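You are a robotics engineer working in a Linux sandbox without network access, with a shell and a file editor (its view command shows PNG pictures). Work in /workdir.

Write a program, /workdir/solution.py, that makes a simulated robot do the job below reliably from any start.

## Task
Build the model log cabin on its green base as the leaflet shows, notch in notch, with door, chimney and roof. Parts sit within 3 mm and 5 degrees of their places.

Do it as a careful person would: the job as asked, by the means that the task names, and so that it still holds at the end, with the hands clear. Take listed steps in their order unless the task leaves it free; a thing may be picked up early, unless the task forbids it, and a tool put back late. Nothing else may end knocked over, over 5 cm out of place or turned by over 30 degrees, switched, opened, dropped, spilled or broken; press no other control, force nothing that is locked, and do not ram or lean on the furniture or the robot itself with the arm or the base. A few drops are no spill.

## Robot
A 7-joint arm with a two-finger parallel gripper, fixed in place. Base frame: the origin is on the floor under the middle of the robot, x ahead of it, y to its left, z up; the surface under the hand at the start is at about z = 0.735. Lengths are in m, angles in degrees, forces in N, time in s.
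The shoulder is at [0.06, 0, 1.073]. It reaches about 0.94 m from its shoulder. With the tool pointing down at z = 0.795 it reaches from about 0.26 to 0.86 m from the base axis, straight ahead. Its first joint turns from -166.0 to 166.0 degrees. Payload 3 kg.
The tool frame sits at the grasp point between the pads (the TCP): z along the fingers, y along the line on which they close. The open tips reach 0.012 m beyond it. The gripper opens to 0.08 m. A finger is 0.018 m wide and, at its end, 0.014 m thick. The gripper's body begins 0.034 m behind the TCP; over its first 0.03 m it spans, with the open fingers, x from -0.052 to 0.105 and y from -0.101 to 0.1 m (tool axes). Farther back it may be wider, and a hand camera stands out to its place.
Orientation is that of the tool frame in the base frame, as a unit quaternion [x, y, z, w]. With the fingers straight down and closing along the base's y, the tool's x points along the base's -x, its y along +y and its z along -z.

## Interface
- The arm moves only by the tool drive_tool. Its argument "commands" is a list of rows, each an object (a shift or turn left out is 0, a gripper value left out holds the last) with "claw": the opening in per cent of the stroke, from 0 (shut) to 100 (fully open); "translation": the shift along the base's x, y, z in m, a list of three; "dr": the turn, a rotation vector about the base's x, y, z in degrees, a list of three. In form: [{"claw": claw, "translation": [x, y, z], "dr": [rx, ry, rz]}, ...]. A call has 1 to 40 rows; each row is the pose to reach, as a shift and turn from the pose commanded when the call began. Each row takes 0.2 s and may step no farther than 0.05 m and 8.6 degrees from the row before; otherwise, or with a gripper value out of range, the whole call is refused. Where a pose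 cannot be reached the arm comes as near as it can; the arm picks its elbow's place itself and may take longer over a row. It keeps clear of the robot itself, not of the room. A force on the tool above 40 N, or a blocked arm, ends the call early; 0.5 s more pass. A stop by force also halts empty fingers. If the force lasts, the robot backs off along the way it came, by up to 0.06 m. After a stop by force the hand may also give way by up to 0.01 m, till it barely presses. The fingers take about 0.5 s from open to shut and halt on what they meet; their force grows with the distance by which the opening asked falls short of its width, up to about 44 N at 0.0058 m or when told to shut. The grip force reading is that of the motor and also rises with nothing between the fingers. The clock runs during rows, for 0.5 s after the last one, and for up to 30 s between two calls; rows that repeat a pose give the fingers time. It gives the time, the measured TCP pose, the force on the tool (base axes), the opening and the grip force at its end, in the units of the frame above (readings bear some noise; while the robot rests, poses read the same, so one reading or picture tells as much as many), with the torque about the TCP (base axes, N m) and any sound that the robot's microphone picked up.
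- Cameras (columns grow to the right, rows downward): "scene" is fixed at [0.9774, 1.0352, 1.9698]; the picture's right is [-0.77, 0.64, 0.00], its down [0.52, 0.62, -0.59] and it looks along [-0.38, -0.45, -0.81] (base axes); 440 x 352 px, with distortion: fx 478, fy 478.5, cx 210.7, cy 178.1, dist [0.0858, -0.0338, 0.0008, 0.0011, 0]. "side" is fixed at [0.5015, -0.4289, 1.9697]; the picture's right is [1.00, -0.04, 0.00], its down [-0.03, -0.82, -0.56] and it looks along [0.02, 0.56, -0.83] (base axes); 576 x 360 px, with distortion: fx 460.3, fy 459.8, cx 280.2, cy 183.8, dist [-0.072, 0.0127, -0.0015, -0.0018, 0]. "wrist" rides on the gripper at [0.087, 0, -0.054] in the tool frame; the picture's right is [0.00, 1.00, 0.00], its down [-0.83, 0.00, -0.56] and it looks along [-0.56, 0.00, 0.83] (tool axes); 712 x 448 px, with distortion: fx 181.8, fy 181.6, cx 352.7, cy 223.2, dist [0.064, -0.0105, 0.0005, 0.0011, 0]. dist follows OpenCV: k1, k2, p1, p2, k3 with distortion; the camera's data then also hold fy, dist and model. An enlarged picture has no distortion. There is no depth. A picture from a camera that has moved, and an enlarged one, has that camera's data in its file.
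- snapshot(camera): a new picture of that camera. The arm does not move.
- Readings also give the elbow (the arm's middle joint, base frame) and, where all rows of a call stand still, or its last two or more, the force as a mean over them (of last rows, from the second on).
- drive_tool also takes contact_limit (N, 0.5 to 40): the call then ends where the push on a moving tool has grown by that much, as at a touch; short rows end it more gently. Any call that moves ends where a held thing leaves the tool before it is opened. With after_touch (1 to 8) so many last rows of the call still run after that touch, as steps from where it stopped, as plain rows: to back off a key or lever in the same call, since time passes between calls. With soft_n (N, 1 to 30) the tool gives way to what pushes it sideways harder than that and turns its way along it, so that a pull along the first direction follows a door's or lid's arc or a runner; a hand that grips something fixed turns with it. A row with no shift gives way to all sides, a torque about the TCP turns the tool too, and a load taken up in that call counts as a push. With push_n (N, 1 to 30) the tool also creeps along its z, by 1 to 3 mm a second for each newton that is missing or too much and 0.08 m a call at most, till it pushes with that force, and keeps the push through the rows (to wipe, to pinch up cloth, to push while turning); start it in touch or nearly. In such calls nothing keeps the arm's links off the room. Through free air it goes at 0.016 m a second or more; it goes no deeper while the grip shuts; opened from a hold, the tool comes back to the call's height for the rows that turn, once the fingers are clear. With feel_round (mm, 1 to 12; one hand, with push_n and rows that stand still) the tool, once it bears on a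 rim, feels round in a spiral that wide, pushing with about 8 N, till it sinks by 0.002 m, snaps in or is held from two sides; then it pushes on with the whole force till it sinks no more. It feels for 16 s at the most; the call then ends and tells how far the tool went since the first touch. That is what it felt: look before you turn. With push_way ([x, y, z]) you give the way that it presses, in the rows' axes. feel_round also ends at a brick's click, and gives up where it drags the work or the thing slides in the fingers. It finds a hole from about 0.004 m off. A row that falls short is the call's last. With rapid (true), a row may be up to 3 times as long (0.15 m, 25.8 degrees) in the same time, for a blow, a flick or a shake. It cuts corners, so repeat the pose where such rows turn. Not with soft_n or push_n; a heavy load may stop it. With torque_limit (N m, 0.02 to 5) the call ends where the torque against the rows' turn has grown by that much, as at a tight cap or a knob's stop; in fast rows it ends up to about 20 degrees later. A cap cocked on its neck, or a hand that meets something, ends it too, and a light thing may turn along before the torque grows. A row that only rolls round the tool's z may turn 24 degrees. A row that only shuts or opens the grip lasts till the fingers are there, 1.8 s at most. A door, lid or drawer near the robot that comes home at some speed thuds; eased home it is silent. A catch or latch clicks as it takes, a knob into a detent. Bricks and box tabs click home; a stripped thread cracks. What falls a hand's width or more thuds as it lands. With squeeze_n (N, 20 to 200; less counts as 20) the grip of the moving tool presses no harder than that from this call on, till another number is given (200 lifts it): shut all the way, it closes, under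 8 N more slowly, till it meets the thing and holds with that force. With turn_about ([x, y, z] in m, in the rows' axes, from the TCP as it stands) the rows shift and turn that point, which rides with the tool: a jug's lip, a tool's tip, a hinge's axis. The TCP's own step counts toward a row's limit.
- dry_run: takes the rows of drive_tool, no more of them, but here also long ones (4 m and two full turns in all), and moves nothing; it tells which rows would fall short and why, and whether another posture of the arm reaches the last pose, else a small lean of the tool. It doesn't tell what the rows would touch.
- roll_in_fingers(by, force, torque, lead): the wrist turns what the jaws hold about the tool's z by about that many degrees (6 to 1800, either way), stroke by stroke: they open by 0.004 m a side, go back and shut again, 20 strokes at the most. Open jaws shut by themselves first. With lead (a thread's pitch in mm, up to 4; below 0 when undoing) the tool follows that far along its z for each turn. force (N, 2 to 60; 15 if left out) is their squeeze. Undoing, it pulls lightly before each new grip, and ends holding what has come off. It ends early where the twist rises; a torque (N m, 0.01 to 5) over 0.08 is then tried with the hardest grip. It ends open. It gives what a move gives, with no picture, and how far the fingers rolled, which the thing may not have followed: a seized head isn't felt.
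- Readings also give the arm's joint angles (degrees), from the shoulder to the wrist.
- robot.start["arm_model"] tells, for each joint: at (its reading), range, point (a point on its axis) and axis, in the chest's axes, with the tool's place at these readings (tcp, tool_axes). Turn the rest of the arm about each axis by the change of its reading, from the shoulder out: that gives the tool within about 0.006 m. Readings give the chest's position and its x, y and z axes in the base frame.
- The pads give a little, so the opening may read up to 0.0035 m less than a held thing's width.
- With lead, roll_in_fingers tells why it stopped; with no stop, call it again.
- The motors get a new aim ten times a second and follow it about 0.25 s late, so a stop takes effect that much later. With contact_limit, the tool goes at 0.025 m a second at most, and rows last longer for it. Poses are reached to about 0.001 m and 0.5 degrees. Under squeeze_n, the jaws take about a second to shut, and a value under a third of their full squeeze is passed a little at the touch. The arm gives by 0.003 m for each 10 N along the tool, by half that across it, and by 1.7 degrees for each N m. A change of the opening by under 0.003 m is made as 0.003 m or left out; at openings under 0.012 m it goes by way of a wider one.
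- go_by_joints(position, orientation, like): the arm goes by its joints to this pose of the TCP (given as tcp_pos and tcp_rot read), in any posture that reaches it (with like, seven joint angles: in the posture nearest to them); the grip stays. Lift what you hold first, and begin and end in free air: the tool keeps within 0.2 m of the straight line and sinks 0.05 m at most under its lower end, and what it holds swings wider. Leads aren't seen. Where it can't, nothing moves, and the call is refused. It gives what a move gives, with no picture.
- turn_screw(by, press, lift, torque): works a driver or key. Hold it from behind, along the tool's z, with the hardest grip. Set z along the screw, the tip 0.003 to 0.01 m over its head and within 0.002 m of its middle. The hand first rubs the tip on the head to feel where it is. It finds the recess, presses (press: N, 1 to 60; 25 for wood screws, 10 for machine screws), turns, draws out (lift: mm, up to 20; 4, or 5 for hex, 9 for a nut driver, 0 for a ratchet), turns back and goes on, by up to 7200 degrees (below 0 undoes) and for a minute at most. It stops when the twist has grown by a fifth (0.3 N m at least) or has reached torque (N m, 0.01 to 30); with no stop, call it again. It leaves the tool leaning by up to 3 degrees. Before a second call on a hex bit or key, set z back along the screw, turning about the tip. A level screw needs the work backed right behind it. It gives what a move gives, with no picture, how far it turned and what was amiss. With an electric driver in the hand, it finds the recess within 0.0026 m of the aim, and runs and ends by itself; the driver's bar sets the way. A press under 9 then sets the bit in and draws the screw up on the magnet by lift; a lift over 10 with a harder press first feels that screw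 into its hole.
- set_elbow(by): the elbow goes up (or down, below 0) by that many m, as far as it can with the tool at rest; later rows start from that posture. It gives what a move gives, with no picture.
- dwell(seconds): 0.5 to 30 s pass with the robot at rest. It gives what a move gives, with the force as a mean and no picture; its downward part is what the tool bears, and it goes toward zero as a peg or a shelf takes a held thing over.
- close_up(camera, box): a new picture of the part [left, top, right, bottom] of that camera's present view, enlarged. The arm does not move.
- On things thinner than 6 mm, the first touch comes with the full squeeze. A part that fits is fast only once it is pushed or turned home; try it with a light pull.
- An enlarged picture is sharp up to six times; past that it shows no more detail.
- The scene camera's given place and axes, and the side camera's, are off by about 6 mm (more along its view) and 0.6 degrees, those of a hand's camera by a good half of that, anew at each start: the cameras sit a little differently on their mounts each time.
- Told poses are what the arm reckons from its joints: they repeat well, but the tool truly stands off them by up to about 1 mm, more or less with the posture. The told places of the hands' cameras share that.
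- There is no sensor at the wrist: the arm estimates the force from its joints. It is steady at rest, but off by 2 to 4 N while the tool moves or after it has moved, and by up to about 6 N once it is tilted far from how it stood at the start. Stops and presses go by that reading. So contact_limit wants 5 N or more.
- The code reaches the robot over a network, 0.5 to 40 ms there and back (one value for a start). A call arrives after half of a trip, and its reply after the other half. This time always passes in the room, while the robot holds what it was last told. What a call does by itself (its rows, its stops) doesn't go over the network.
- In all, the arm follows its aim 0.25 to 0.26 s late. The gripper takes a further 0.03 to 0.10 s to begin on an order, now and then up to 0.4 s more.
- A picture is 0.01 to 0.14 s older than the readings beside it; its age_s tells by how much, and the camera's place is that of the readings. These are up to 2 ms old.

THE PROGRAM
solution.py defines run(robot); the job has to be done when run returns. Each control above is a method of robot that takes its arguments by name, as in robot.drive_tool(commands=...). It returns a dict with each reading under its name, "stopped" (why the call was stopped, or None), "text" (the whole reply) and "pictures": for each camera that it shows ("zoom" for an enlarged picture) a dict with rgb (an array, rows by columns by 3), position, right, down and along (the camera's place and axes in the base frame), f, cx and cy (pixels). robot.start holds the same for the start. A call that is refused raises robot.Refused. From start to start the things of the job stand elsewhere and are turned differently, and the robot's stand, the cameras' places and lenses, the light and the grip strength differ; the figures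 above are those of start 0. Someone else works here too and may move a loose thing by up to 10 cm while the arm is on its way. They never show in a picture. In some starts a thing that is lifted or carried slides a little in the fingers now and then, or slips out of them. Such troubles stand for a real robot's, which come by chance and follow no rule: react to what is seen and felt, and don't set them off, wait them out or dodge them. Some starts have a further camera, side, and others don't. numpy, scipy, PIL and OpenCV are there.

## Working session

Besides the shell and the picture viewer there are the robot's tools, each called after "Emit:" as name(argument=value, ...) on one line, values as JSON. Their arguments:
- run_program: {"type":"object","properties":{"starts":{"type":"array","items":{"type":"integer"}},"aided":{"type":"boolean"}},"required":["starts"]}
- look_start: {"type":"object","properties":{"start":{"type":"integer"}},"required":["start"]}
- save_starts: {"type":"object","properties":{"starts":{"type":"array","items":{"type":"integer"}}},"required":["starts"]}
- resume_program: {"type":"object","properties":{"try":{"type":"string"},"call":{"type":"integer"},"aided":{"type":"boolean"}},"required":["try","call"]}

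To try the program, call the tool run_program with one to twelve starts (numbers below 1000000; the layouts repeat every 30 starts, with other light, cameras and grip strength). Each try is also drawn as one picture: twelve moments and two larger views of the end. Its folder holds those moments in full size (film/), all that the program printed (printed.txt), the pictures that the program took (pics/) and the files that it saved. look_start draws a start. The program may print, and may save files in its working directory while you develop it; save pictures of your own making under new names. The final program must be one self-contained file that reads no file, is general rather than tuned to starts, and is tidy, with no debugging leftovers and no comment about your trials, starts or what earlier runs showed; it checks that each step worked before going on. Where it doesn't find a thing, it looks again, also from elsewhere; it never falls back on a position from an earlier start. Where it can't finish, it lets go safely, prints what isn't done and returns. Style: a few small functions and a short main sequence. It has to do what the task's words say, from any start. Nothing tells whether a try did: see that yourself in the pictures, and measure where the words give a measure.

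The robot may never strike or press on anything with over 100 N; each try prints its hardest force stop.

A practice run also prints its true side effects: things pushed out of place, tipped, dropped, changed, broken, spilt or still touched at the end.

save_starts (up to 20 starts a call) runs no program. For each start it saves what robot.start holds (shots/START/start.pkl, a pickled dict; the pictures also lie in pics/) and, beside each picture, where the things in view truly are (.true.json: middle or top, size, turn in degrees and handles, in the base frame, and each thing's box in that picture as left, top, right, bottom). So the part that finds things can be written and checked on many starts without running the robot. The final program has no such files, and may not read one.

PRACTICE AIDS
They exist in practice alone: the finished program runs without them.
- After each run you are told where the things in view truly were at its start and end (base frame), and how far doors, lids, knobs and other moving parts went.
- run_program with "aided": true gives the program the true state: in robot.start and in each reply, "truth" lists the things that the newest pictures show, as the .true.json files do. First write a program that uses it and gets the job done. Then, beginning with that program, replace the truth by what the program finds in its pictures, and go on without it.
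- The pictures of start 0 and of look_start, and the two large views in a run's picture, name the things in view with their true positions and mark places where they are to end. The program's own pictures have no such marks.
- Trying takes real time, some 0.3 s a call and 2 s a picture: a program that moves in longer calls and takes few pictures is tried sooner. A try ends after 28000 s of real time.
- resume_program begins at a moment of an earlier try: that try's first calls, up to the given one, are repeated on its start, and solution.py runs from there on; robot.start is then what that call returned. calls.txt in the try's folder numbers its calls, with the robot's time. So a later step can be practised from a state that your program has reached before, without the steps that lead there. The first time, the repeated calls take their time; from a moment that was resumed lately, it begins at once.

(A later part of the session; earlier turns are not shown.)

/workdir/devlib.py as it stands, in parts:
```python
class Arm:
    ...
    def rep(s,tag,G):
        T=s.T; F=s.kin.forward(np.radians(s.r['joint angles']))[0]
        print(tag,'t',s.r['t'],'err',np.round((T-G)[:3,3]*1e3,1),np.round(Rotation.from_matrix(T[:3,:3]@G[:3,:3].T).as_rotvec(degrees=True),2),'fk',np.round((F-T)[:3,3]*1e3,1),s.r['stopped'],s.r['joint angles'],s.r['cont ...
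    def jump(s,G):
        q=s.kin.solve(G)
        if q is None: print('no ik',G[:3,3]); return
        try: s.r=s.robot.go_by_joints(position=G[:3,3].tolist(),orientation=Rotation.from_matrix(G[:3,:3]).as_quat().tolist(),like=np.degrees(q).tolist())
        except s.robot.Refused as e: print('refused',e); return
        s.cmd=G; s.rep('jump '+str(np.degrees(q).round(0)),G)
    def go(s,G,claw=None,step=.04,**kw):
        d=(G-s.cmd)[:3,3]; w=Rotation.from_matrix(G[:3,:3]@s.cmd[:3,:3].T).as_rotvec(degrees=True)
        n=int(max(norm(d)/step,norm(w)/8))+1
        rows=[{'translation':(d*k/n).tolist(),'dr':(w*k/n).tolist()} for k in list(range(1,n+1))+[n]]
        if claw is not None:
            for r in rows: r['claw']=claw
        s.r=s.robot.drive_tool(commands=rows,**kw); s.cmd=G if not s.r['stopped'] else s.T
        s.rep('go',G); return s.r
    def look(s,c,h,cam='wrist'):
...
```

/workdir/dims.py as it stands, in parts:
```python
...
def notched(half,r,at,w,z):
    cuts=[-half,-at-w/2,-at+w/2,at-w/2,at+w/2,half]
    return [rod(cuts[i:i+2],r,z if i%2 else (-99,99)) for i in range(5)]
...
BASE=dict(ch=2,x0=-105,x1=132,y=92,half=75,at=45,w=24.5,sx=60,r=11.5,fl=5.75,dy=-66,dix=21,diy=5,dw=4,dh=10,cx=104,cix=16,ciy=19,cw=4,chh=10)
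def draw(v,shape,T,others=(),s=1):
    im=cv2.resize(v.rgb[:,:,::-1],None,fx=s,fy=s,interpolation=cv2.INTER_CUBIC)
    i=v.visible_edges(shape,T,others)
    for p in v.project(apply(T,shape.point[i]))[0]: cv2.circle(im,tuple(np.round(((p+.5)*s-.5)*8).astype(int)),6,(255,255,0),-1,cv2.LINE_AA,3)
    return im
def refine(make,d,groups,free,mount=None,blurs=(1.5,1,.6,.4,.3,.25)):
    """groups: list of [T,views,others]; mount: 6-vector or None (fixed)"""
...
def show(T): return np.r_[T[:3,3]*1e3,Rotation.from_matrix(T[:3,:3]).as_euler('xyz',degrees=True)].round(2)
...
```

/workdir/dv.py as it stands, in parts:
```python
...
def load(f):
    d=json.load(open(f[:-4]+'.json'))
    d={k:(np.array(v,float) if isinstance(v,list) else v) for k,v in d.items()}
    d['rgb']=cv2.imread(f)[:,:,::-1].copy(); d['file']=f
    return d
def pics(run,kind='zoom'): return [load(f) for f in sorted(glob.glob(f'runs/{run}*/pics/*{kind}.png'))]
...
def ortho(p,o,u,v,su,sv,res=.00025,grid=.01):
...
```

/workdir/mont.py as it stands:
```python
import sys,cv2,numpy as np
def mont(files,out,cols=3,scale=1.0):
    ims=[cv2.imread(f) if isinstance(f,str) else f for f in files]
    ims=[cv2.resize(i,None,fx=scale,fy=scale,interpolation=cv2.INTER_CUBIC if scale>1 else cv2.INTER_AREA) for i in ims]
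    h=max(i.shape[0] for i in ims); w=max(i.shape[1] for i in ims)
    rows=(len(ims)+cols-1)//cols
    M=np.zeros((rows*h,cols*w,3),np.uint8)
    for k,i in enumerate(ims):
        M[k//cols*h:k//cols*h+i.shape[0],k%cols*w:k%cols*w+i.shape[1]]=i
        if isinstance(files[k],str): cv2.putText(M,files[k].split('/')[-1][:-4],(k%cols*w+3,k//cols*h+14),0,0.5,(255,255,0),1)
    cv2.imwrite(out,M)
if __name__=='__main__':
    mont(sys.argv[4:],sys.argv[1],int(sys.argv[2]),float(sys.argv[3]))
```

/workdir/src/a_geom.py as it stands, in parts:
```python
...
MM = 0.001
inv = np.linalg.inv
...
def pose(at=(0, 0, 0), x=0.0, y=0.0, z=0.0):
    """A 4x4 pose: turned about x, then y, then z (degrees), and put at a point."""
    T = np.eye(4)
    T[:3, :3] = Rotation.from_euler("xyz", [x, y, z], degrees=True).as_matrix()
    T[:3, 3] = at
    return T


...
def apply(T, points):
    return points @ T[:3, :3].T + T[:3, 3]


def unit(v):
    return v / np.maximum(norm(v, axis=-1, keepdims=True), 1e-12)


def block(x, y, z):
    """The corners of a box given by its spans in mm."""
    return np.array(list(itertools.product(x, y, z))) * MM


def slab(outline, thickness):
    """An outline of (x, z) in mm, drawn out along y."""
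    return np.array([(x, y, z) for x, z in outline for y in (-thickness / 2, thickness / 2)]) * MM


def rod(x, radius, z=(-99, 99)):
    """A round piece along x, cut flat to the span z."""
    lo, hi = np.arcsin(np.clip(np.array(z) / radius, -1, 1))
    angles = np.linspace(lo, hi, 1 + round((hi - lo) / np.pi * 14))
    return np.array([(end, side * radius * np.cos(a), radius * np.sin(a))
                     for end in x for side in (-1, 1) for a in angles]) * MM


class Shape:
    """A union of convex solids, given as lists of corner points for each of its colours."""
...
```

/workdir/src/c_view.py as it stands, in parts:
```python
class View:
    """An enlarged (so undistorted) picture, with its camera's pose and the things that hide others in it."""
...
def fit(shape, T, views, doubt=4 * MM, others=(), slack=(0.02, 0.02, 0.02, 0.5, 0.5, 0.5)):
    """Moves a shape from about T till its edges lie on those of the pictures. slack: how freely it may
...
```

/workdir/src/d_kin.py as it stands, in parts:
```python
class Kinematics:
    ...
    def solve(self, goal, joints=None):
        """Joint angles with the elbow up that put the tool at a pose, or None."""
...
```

View /workdir/tmp/m.png

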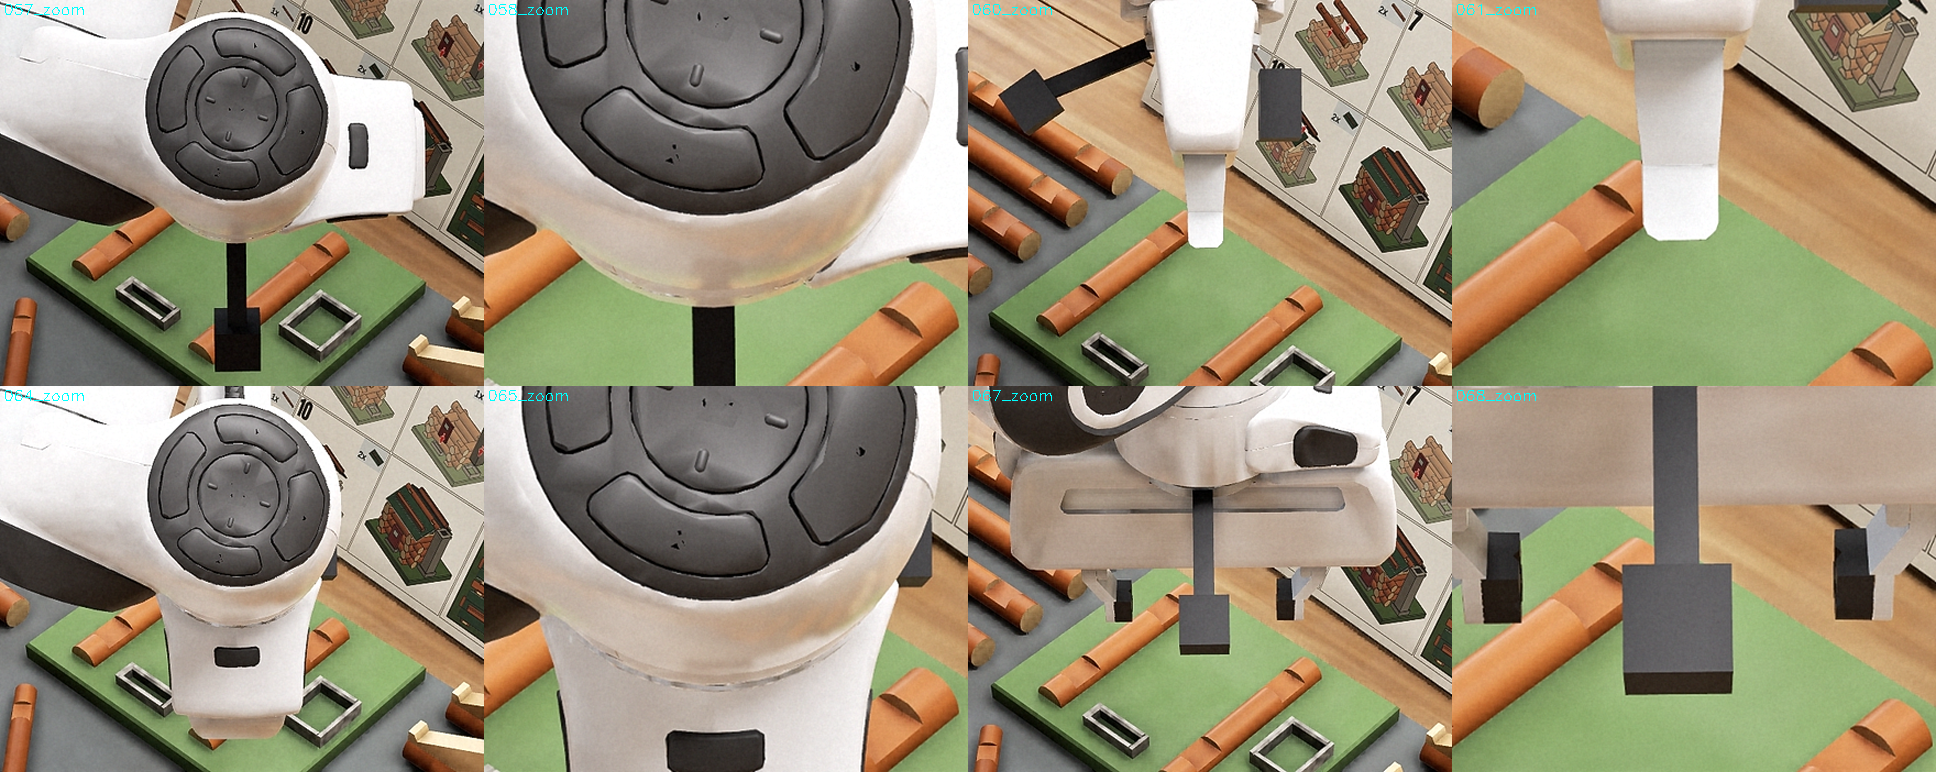

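View /workdir/tmp/m2.png

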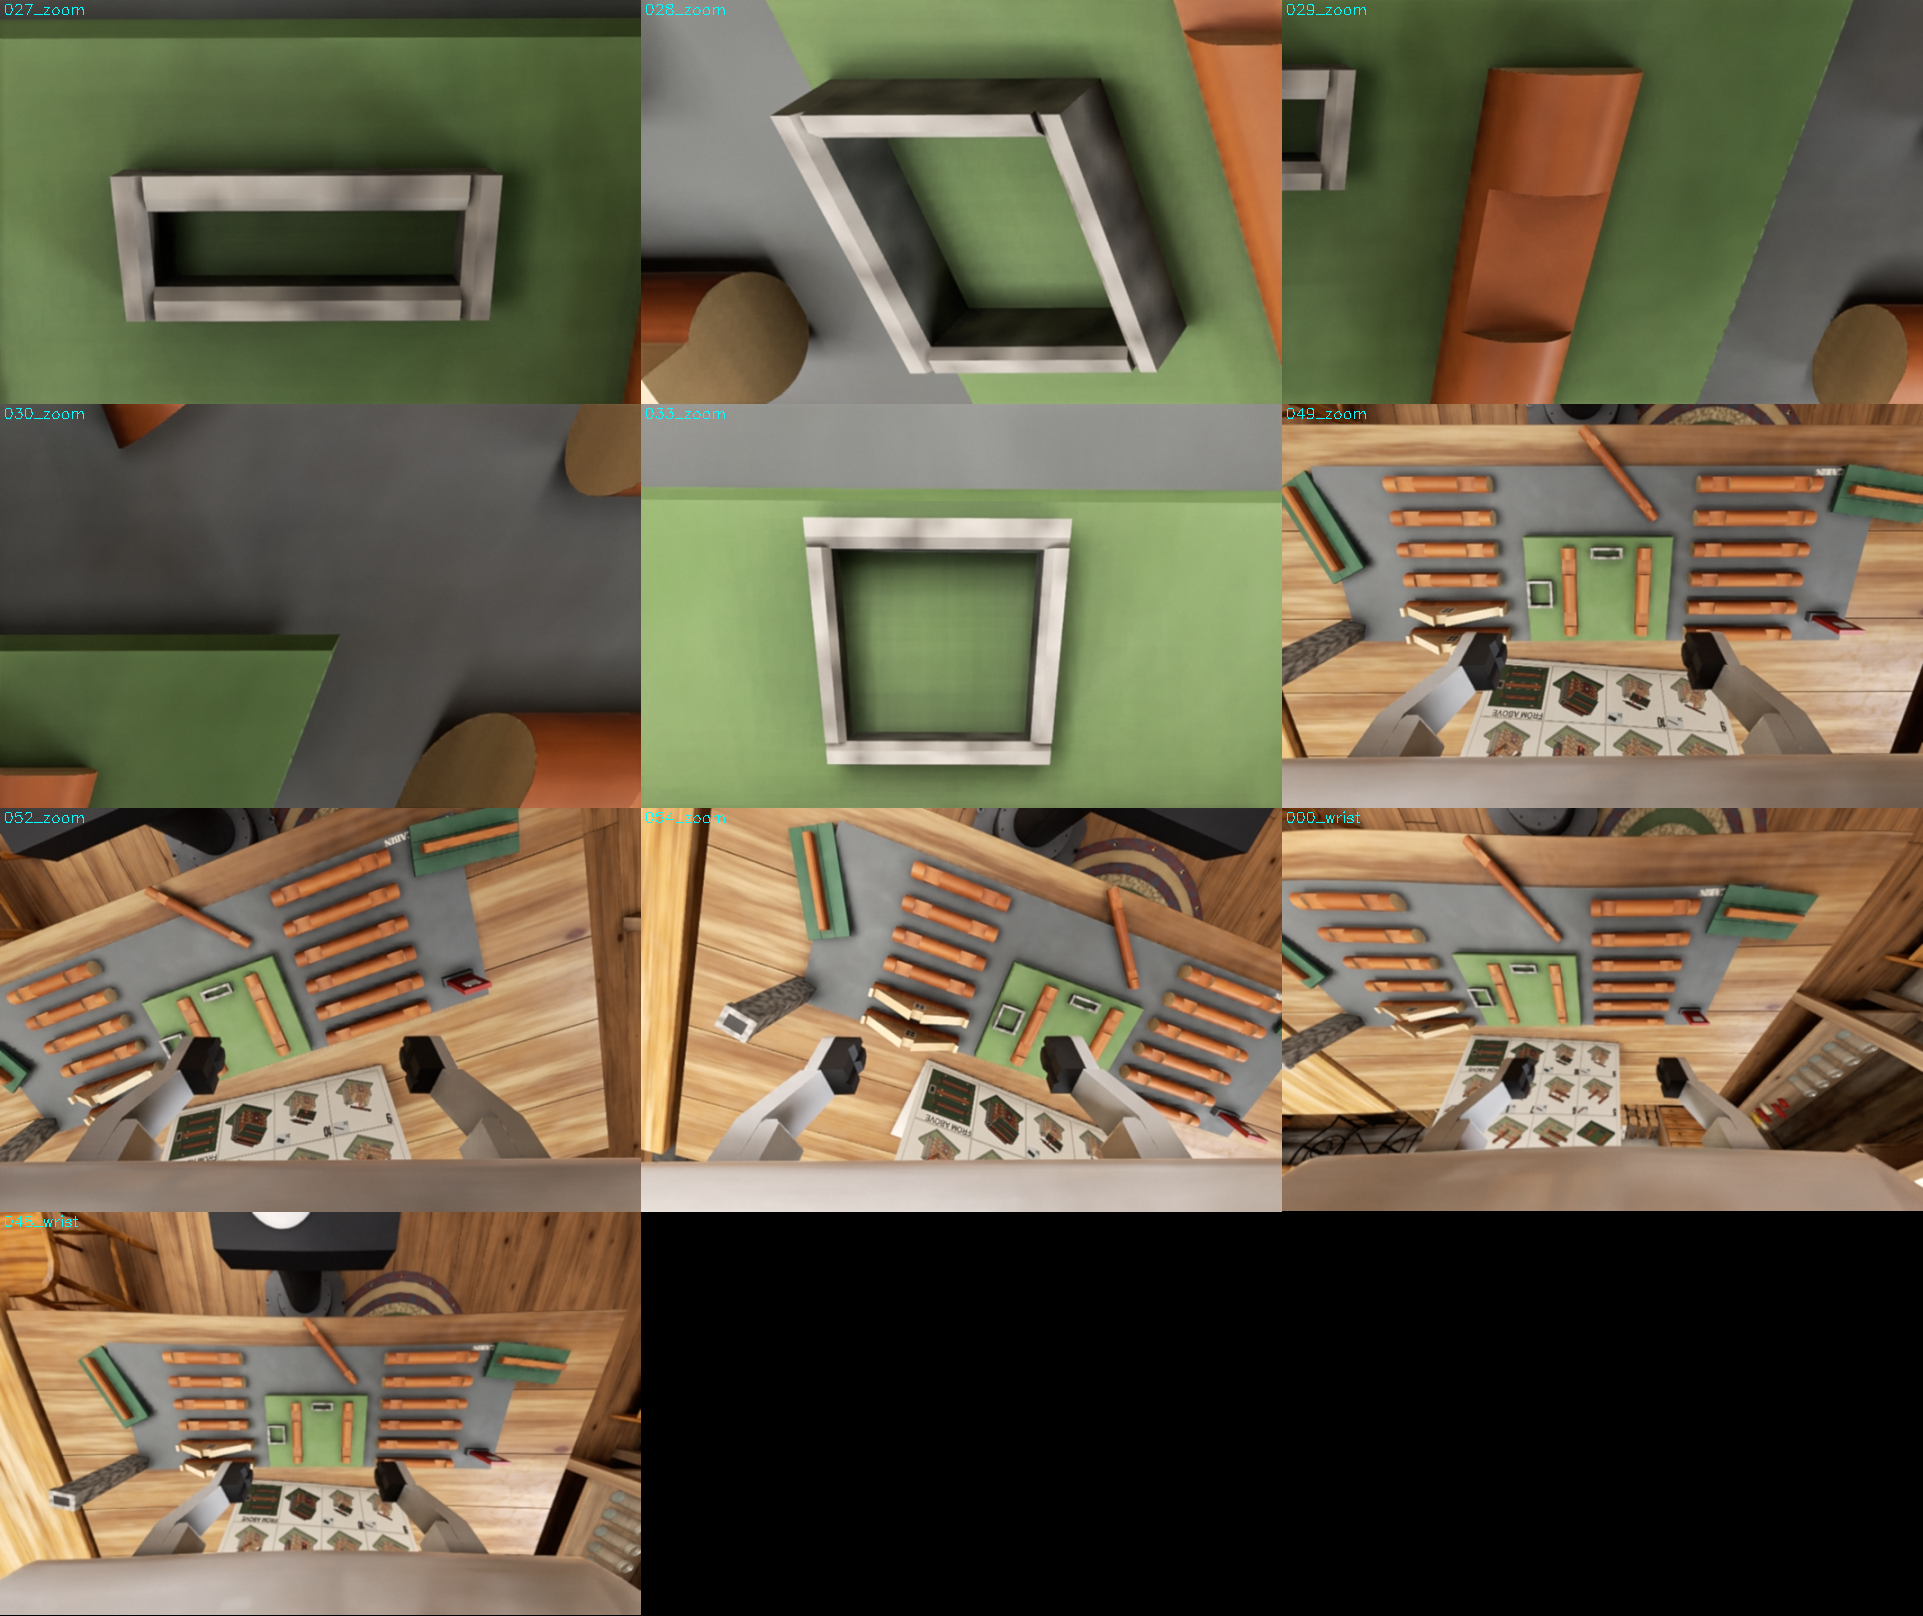

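```bash
cd /workdir && cat > t2.py <<'E'
exec(open('dims.py').read())
def tool(at,yaw=0,pitch=0,roll=0): return pose(at,z=yaw)@pose(y=180)@pose(y=pitch)@pose(x=roll)
P=pics('008')
V=[View(p) for p in P[:17]]
BASE.update({'ch': 2.5, 'x0': -104.5, 'x1': 132.5, 'y': 92, 'half': 75.0, 'at': 45, 'w': 25, 'sx': 60., 'r': 11.5, 'fl': 5.75, 'dy': -67.02, 'dix': 20.43, 'diy': 4.4, 'dw': 4.44, 'dh': 9.39, 'cx': 106.98, 'cix': 15.53, 'ciy': 18.59, 'cw': 4.21, 'chh': 11.6})
def frame(cx,cy,ix,iy,w,h,c=2):
    wall=lambda i,l: np.array([(x,y,z) for x,z in [(i,0),(i+w,0),(i+w,h),(i+c,h),(i,h-c)] for y in(-l-w,l+w)])*MM
    return [apply(pose((cx*MM,cy*MM,0),z=a),wall(*((ix,iy) if a%180==0 else (iy,ix)))) for a in (0,90,180,270)]
def base(d):
    c=d['ch']; x0,x1,y=d['x0'],d['x1'],d['y']
    plate=np.vstack([block((x0,x1),(-y,y),(-18,-d['cz'])),block((x0+c,x1-c),(c-y,y-c),(0,))])
    cuts=[-d['half'],-d['at']-d['w']/2,-d['at']+d['w']/2,d['at']-d['w']/2,d['at']+d['w']/2,d['half']]
    sills=[apply(pose((s*d['sx']*MM,0,0),z=90),rod(cuts[i:i+2],d['r'],(0,d['fl'] if i%2 else 99))) for s in(-1,1) for i in range(5)]
    return Shape([plate],sills,frame(0,d['dy'],d['dix'],d['diy'],d['dw'],d['dh'],d['c'])+frame(d['cx'],0,d['cix'],d['ciy'],d['cw'],d['chh'],d['c']))
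BASE.update(cz=2.5,c=1.5,dh=10,chh=12)
T0=pose((.528,.063+.014,.762),z=-90)
mount=np.eye(4); G=[[T0,V,()]]
refine(base,BASE,G,[],mount,blurs=(4,4,3,2,1,.6))
print(show(mount),show(G[0][0]))
for _ in range(2): sh=refine(base,BASE,G,list(BASE),mount,blurs=(.6,.4,.3,.25,.25))
print(show(mount),show(G[0][0])); np.save('tmp/mount3.npy',mount)
for v in V[:10]:
    T,s=fit(sh,G[0][0],[v],2*MM); print(show(T),s.mean().round(2),len(s))
G2=[[G[0][0].copy(),[v],()] for v in V]
for _ in range(2): sh=refine(base,BASE,G2,[k for k in BASE if k not in('sx','at')],None,blurs=(.4,.3,.25,.2))
mont([draw(V[i],sh,G2[i][0],s=1.2) for i in (3,10,11,12)],'tmp/m.png',2)
az,el=43.152,42.852; Pt=np.array([.42,-.05,1.0])
T=tool(Pt,az-90,0,el)
a=ortho(P[22],apply(T,np.array([0,0,-.04])),T[:3,0],-T[:3,2],.11,.06,.0003)
T=tool((.45,.063,1.05),0,20); p=dict(P[17]); C=V[0].told*0+np.eye(4); C[:3]=np.column_stack([p[k] for k in ("right", "down", "along", "position")]); C=C@mount
p.update(right=C[:3,0],down=C[:3,1],along=C[:3,2],position=C[:3,3]); print(show(inv(T)@C))
b=ortho(p,apply(T,np.array([.009,0,-.01])),T[:3,1],-T[:3,2],.075,.04,.0002)
cv2.imwrite('tmp/m2.png',np.hstack([a[:400],b[:400]]))
E
python3 t2.py
```

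```text
support 0.682 {}
[ 2.2  -1.58 -3.16 -0.03  0.31  0.18] [529.06  77.16 760.34   0.34   0.2  -90.05]
support 0.586 {'ch': 1.71, 'x0': -105.42, 'x1': 132.46, 'y': 92.1, 'half': 75.24, 'at': 45.11, 'w': 25.28, 'sx': 60.2, 'r': 11.96, 'fl': 5.55, 'dy': -67.2, 'dix': 20.48, 'diy': 4.45, 'dw': 4.32, 'dh': 10.07, 'cx': 107.27, 'cix': 15.51, 'ciy': 18.51, 'cw': 4.27, 'chh': 11.84, 'cz': 3.31, 'c': 1.53}
support 0.584 {'ch': 1.69, 'x0': -105.41, 'x1': 132.48, 'y': 92.1, 'half': 75.25, 'at': 45.12, 'w': 25.28, 'sx': 60.21, 'r': 11.96, 'fl': 5.55, 'dy': -67.21, 'dix': 20.48, 'diy': 4.45, 'dw': 4.32, 'dh': 10.07, 'cx': 107.27, 'cix': 15.51, 'ciy': 18.51, 'cw': 4.27, 'chh': 11.83, 'cz': 3.45, 'c': 1.53}
[ 2.05 -0.97 -4.02  0.06  0.33  0.23] [529.23  77.11 760.13   0.14  -0.03 -90.1 ]
[529.24  77.19 760.33   0.1    0.04 -90.07] 0.75 2007
[528.71  77.02 759.44   0.1    0.17 -90.03] 0.73 2187
[529.26  77.08 759.77   0.15  -0.13 -90.16] 0.7 2189
[529.56  77.22 760.3    0.12   0.04 -90.05] 0.7 1976
[529.05  77.17 760.62   0.12  -0.   -90.12] 0.69 2174
[529.31  77.14 759.64   0.3   -0.04 -90.11] 0.62 1932
[528.99  76.71 759.83   0.39   0.07 -90.09] 0.61 1927
[529.15  77.1  760.24   0.11  -0.   -90.04] 0.76 2173
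[529.38  77.23 760.16   0.15  -0.11 -90.12] 0.66 1900
[529.31  77.08 759.87   0.28  -0.03 -90.12] 0.65 1693
support 0.663 {'ch': 1.6, 'x0': -105.28, 'x1': 132.4, 'y': 91.94, 'half': 75.24, 'w': 25.27, 'r': 11.96, 'fl': 5.61, 'dy': -67.15, 'dix': 20.56, 'diy': 4.48, 'dw': 4.31, 'dh': 9.81, 'cx': 107.28, 'cix': 15.48, 'ciy': 18.48, 'cw': 4.3, 'chh': 11.86, 'cz': 3.71, 'c': 1.56}
support 0.663 {'ch': 1.6, 'x0': -105.28, 'x1': 132.4, 'y': 91.94, 'half': 75.24, 'w': 25.27, 'r': 11.96, 'fl': 5.61, 'dy': -67.14, 'dix': 20.56, 'diy': 4.48, 'dw': 4.31, 'dh': 9.81, 'cx': 107.28, 'cix': 15.48, 'ciy': 18.48, 'cw': 4.3, 'chh': 11.86, 'cz': 3.73, 'c': 1.56}
[ 89.07   2.05 -55.76 -34.13   0.35  89.99]
```

View /workdir/tmp/m2.png

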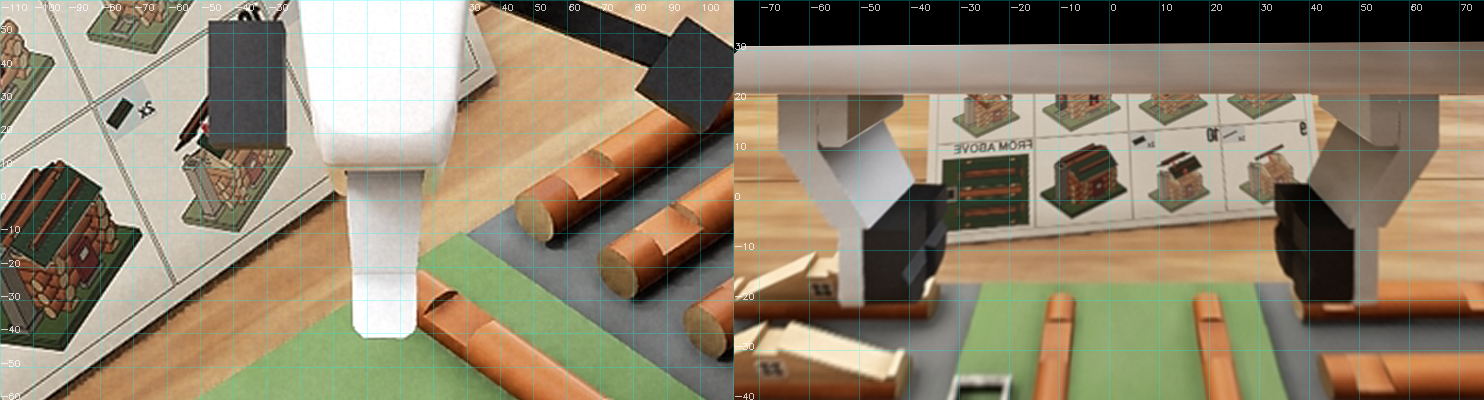

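```bash
cd /workdir && cat > t3.py <<'E'
exec(open('dims.py').read())
import pickle
mount=np.load('tmp/mount3.npy')
V=[View(p,mount) for p in pics('007')]
def log(d): return Shape(notched(d['half'],d['r'],d['at'],d['w'],(-d['lo'],d['hi'])))
ims=[]
def run(make,d,groups,free=None,k=0,blurs=(.8,.5,.3,.25)):
    sh=make(d)
    for g in groups: g[0]=fit(sh,g[0],g[1],5*MM)[0]
    for _ in range(2): sh=refine(make,d,groups,free or list(d),None,blurs=blurs)
    for g in groups: print('   ',show(g[0]))
    for j in k if isinstance(k,tuple) else (k,): ims.append(draw(groups[0][1][j],sh,groups[0][0],s=.9))
run(log,dict(half=90,r=11.5,at=60,w=25,lo=5.75,hi=5.75),[[pose((x,.305,.7555),z=90),V[5:7],()] for x in(.358,.408)],['half','r','at','w','hi'])
run(log,dict(half=75,r=11.5,at=45,w=25,lo=5.75,hi=5.75),[[pose((x,-.175,.7555),z=90),V[10:12],()] for x in(.358,.408)],['half','r','at','w','hi'])
run(log,dict(half=85,r=7.5,at=60,w=15.5,lo=3.75,hi=3.75),[[pose((.345,.097,.7515),z=41),V[7:10],()]],['half','r','at','w','hi'],k=1)
def gable(d):
    h,t=d['half'],d['t']
    body=[slab([(s*x,z) for x,z in o],t) for s in(-1,1) for o in ([(d['nw'],5),(d['fx'],5),(d['fx'],d['fz']),(d['nw'],d['pk'])],[(d['fx'],5),(h,5),(h,d['lz']),(d['lx'],d['lz']),(d['fx'],d['fz'])])]+[slab([(-d['nw'],5),(d['nw'],5),(d['nw'],d['nz']),(-d['nw'],d['nz'])],t)]
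    return Shape(notched(h,d['r'],45,25,(-5.75,99)),body,[block((-d['ww'],d['ww']),(-t/2-.3,t/2+.3),(d['w0'],d['w1']))])
run(gable,dict(half=81,r=11.5,t=14,nw=8.25,nz=42,pk=50,fx=73,fz=14,lx=76,lz=19,ww=8.7,w0=18,w1=35),[[pose((.558,-.175,.7555),z=90),V[12:16],()]],k=(0,3))
def door(d): return Shape([block((-d['w'],d['w']),(-d['t'],d['t']),(-d['h'],0))],[block((-d['ww'],d['ww']),(-d['t']-.3,-d['t']),(-d['w0'],-d['w1']))])
def tri(obs):
    A=np.zeros((3,3));b=np.zeros(3)
    for v,(x,y) in obs:
        r=unit(v.T[:3,:3]@np.r_[(np.array([x,y])-v.centre)/v.f,1]); M=np.eye(3)-np.outer(r,r); A+=M; b+=M@v.T[:3,3]
    return np.linalg.solve(A,b)
c=lambda x,y:((x%641)/.9,(y%404)/.9)
top=tri([(V[0],c(344,246)),(V[1],c(989,283)),(V[2],c(1570,222))]); print('door top',top)
run(door,dict(w=20,t=4,h=60,ww=10,w0=8,w1=24),[[pose(top,z=-90),V[0:4],[(Shape([block((-25,25),(-9,9),(0,11))]),pose((*top[:2],.744),z=-90))]]],['w','t','ww','w0','w1'],k=(0,2))
top=tri([(V[16],c(889,689)),(V[17],c(1572,733)),(V[18],c(209,1011)),(V[19],c(977,1041))]); print('chimney top',top)
def chim(d): return Shape([block((-d['x'],d['x']),(-d['y'],d['y']),(-d['h'],-d['c'])),block((-d['cx'],d['cx']),(-d['cy'],d['cy']),(-d['c'],0))],[block((-d['fx'],d['fx']),(-d['fy'],d['fy']),(-1,.2))])
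run(chim,dict(x=15,y=18,h=(top[2]-.743)*1e3,c=6,cx=17,cy=20,fx=9,fy=12),[[pose(top,z=-15),V[16:20],()]],k=(0,3))
def panel(d):
    b=d['b']; c=d['c']
    return Shape([block((-d['x'],d['x']),(-d['y'],d['y']),(-d['t'],0))],[np.vstack([block((-d['l'],d['l']),(d['o']-b,d['o']+b),(0,d['h']-c)),block((c-d['l'],d['l']-c),(d['o']+c-b,d['o']+b-c),(d['h'],))])])
run(panel,dict(x=82.5,y=35,t=4,l=70,b=6,h=20,c=2,o=0),[[pose((.426,-.379,.753),z=25)@pose(y=-3,x=7)@pose((0,0,-.008)),V[20:23],()]],k=(0,1,2),blurs=(2,1,.5,.3))
mont(ims,'tmp/m.png',3)
E
python3 t3.py
```

```text
support 0.802 {'half': 90.29, 'r': 12.03, 'at': 60.15, 'w': 25.4, 'hi': 5.35}
support 0.804 {'half': 90.3, 'r': 12.03, 'at': 60.16, 'w': 25.4, 'hi': 5.25}
    [358.87 305.26 753.58   4.31  -0.15  89.96]
    [409.11 305.22 753.68   2.92  -0.06  89.97]
support 0.796 {'half': 75.37, 'r': 12.03, 'at': 45.23, 'w': 25.47, 'hi': 5.66}
support 0.796 {'half': 75.37, 'r': 12.03, 'at': 45.23, 'w': 25.47, 'hi': 5.66}
    [ 358.16 -175.88  752.88    0.75    0.2    89.89]
    [ 408.43 -175.99  753.06    1.81    0.2    89.84]
support 0.752 {'half': 85.08, 'r': 7.91, 'at': 60.05, 'w': 15.26, 'hi': 4.07}
support 0.751 {'half': 85.08, 'r': 7.9, 'at': 60.05, 'w': 15.26, 'hi': 4.07}
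    [345.69  96.6  749.87  -0.02  -0.02  40.97]
support 0.679 {'half': 83.12, 'r': 11.82, 't': 14.48, 'nw': 8.58, 'nz': 43.33, 'pk': 51.17, 'fx': 75.33, 'fz': 14.28, 'lx': 77.83, 'lz': 19.68, 'ww': 9.07, 'w0': 18.28, 'w1': 36.59}
support 0.679 {'half': 83.12, 'r': 11.82, 't': 14.48, 'nw': 8.58, 'nz': 43.33, 'pk': 51.17, 'fx': 75.33, 'fz': 14.28, 'lx': 77.83, 'lz': 19.68, 'ww': 9.07, 'w0': 18.28, 'w1': 36.59}
    [ 558.62 -175.81  753.57   -0.07    0.11   89.9 ]
door top [0.58109499 0.45758784 0.79871154]
support 0.743 {'w': 19.98, 't': 4.02, 'ww': 10.28, 'w0': 7.76, 'w1': 22.19}
support 0.743 {'w': 19.98, 't': 4.02, 'ww': 10.28, 'w0': 7.76, 'w1': 22.19}
    [580.98 457.24 800.12   0.11  -0.01 -90.16]
chimney top [ 0.60425912 -0.37294229  0.87216875]
support 0.585 {'x': 14.96, 'y': 18.1, 'h': 128.01, 'c': 7.36, 'cx': 16.95, 'cy': 20.06, 'fx': 9.06, 'fy': 12.11}
support 0.585 {'x': 14.96, 'y': 18.1, 'h': 128.01, 'c': 7.36, 'cx': 16.95, 'cy': 20.06, 'fx': 9.06, 'fy': 12.11}
    [ 604.39 -373.25  872.49   -0.07   -0.22  -17.13]
support 0.687 {'x': 82.52, 'y': 34.96, 't': 0.31, 'l': 70.25, 'b': 6.11, 'h': 13.05, 'c': 1.99, 'o': 0.07}
support 0.758 {'x': 82.53, 'y': 34.96, 't': 0.3, 'l': 70.27, 'b': 6.07, 'h': 10.63, 'c': -0.1, 'o': 0.05}
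    [ 426.07 -379.65  750.25    5.15   -5.7    25.12]
```

View /workdir/tmp/m.png

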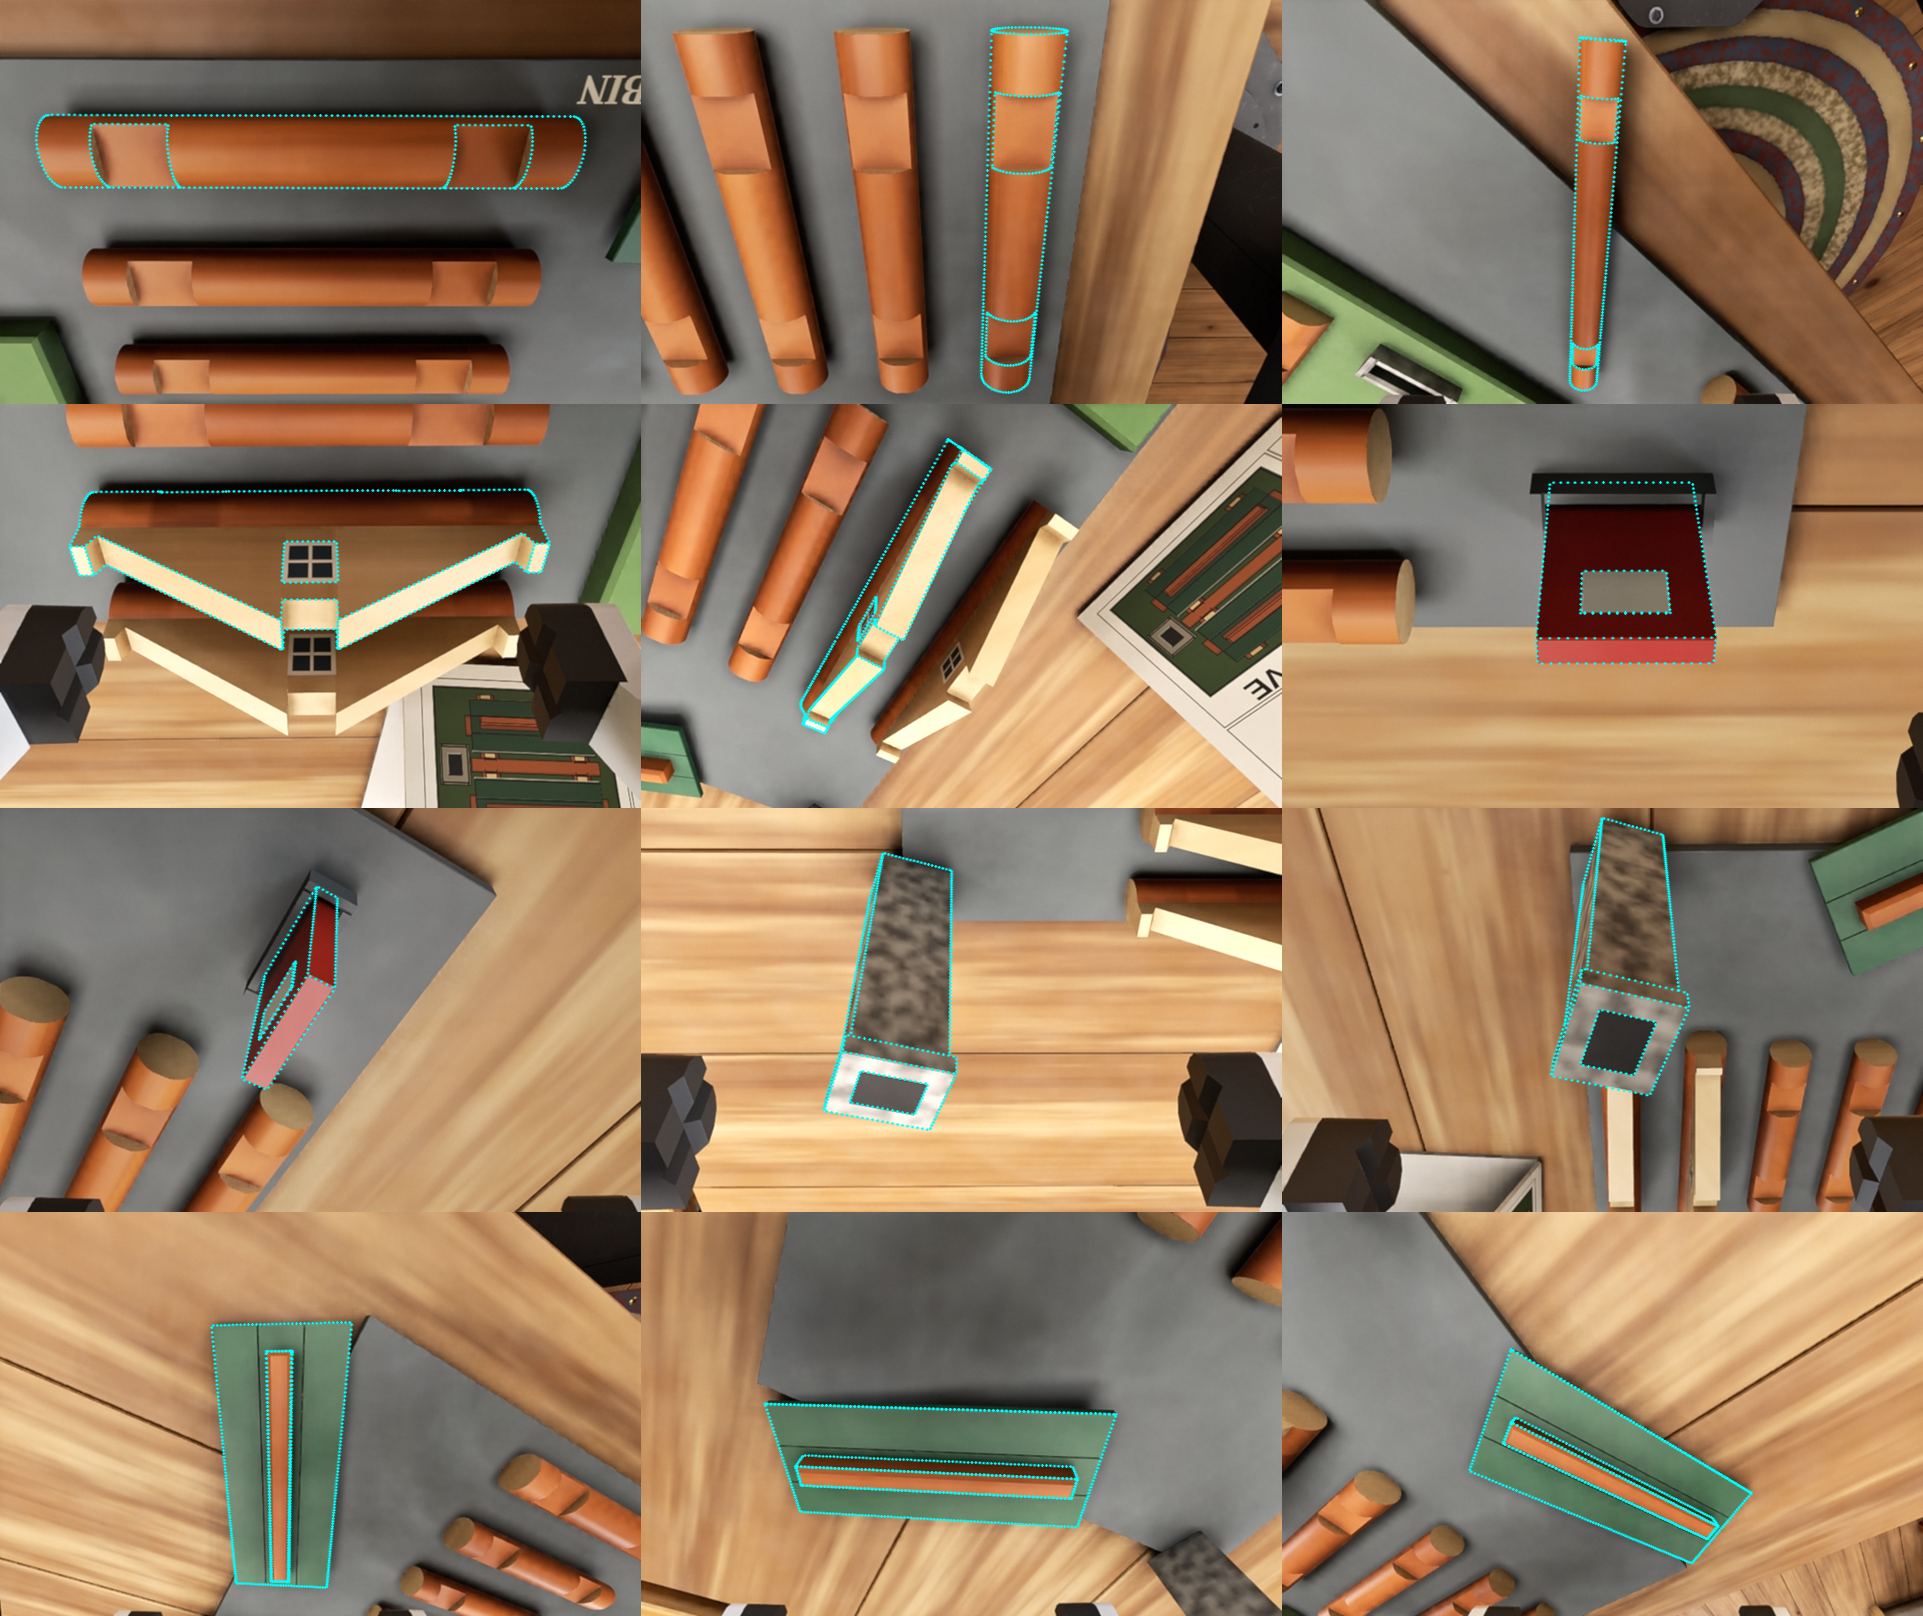

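```bash
cd /workdir
cat src/a_geom.py src/d_kin.py devlib.py > solution.py; cat >> solution.py <<'E'
def run(robot):
    a=Arm(robot)
    up=lambda G,h: pose((0,0,h))@G
    def grip(c,**kw):
        a.r=robot.drive_tool(commands=[{'claw':c}]*3,**kw); a.rep('grip',a.cmd)
    def pick(G,claw):
        a.jump(up(G,.2)); a.go(up(G,.03),claw); a.go(G,contact_limit=8); grip(0); a.go(up(G,.2))
    def hand(h): a.look(a.T[:3,3],h)
    def show(G):
        a.jump(G); hand([.09,.09,.02]); a.look(apply(G,np.array([0,0,.02])),[.08,.08,.04],'scene')
    def put(G,claw):
        a.jump(up(G,.2)); a.go(up(G,.01)); a.go(up(G,.001),contact_limit=8); grip(claw); a.go(up(G,.2))
    a.jump(tool((.5,.063,.93)))
    for s in(-1,1): a.look(apply(a.T,np.array([0,s*.05,-.005])),[.012,.018,.02])
    a.look(a.T[:3,3]+[0,0,.01],[.012,.07,.02])
    grip(30); a.look(a.T[:3,3]+[0,0,.01],[.012,.04,.02])
    grip(0); a.look(a.T[:3,3]+[0,0,.01],[.012,.03,.02])
    a.jump(tool((.4,.0,.8))); a.go(tool((.4,.0,.762))); 
    for z in (.759,.758,.757,.756,.755,.754,.753): a.go(tool((.4,.0,z)))
    a.go(tool((.4,.0,.95)),100)
    # long log
    G=tool((.358,.305,.758),90); pick(G,50); hand([.095,.095,.015]); a.look(apply(a.T,np.array([.06,0,0])),[.03,.03,.012])
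    P=tool((.528-.045,.077,.762+.012+.003),90)@pose((.037,0,0))@pose((0,0,-.003))
    a.jump(up(P,.1)); robot.close_up(camera='wrist',box=[150,20,560,330]); a.go(up(P,.025)); robot.close_up(camera='wrist',box=[100,20,610,330]); a.go(up(P,.2))
    put(G,50)
    # panel
    G=pose((.426,-.379,.7522),5.15,-5.7,25.12)@pose((0,0,.0135))@pose(y=180); pick(G,40)
    hand([.09,.09,.02])
    show(tool((.42,-.1,1.15),43+90,0,80))
    show(tool((.42,-.1,1.15),43+90,0,-70))
    show(tool((.42,-.1,1.15),43,60,0))
    put(G,40)
    # door
    G=tool((.5805,.457,.795),0); pick(G,70); hand([.03,.03,.06]); show(tool((.42,-.1,1.15),43,60)); show(tool((.42,-.1,1.15),43+180,-60)); put(G,70)
    # gable
    G=tool((.558,-.175,.792),90); pick(G,40); hand([.09,.09,.04]); show(tool((.42,-.1,1.15),43+90,0,-70)); put(G,40)
    # chimney
    G=tool((.604,-.3725,.862),-17); pick(G,80); hand([.03,.03,.1]); show(tool((.42,-.1,1.15),43,60)); put(G,80)
    a.jump(tool((.45,.063,1.05),0,0)); a.jump(tool((.55,-.05,.93),0,10)); a.look((.68,-.07,.78),[.02,.05,.045]);a.look((.68,.03,.78),[.02,.05,.045]); a.look((.68,.12,.78),[.02,.05,.045])
E
```

```text
(no output)
```

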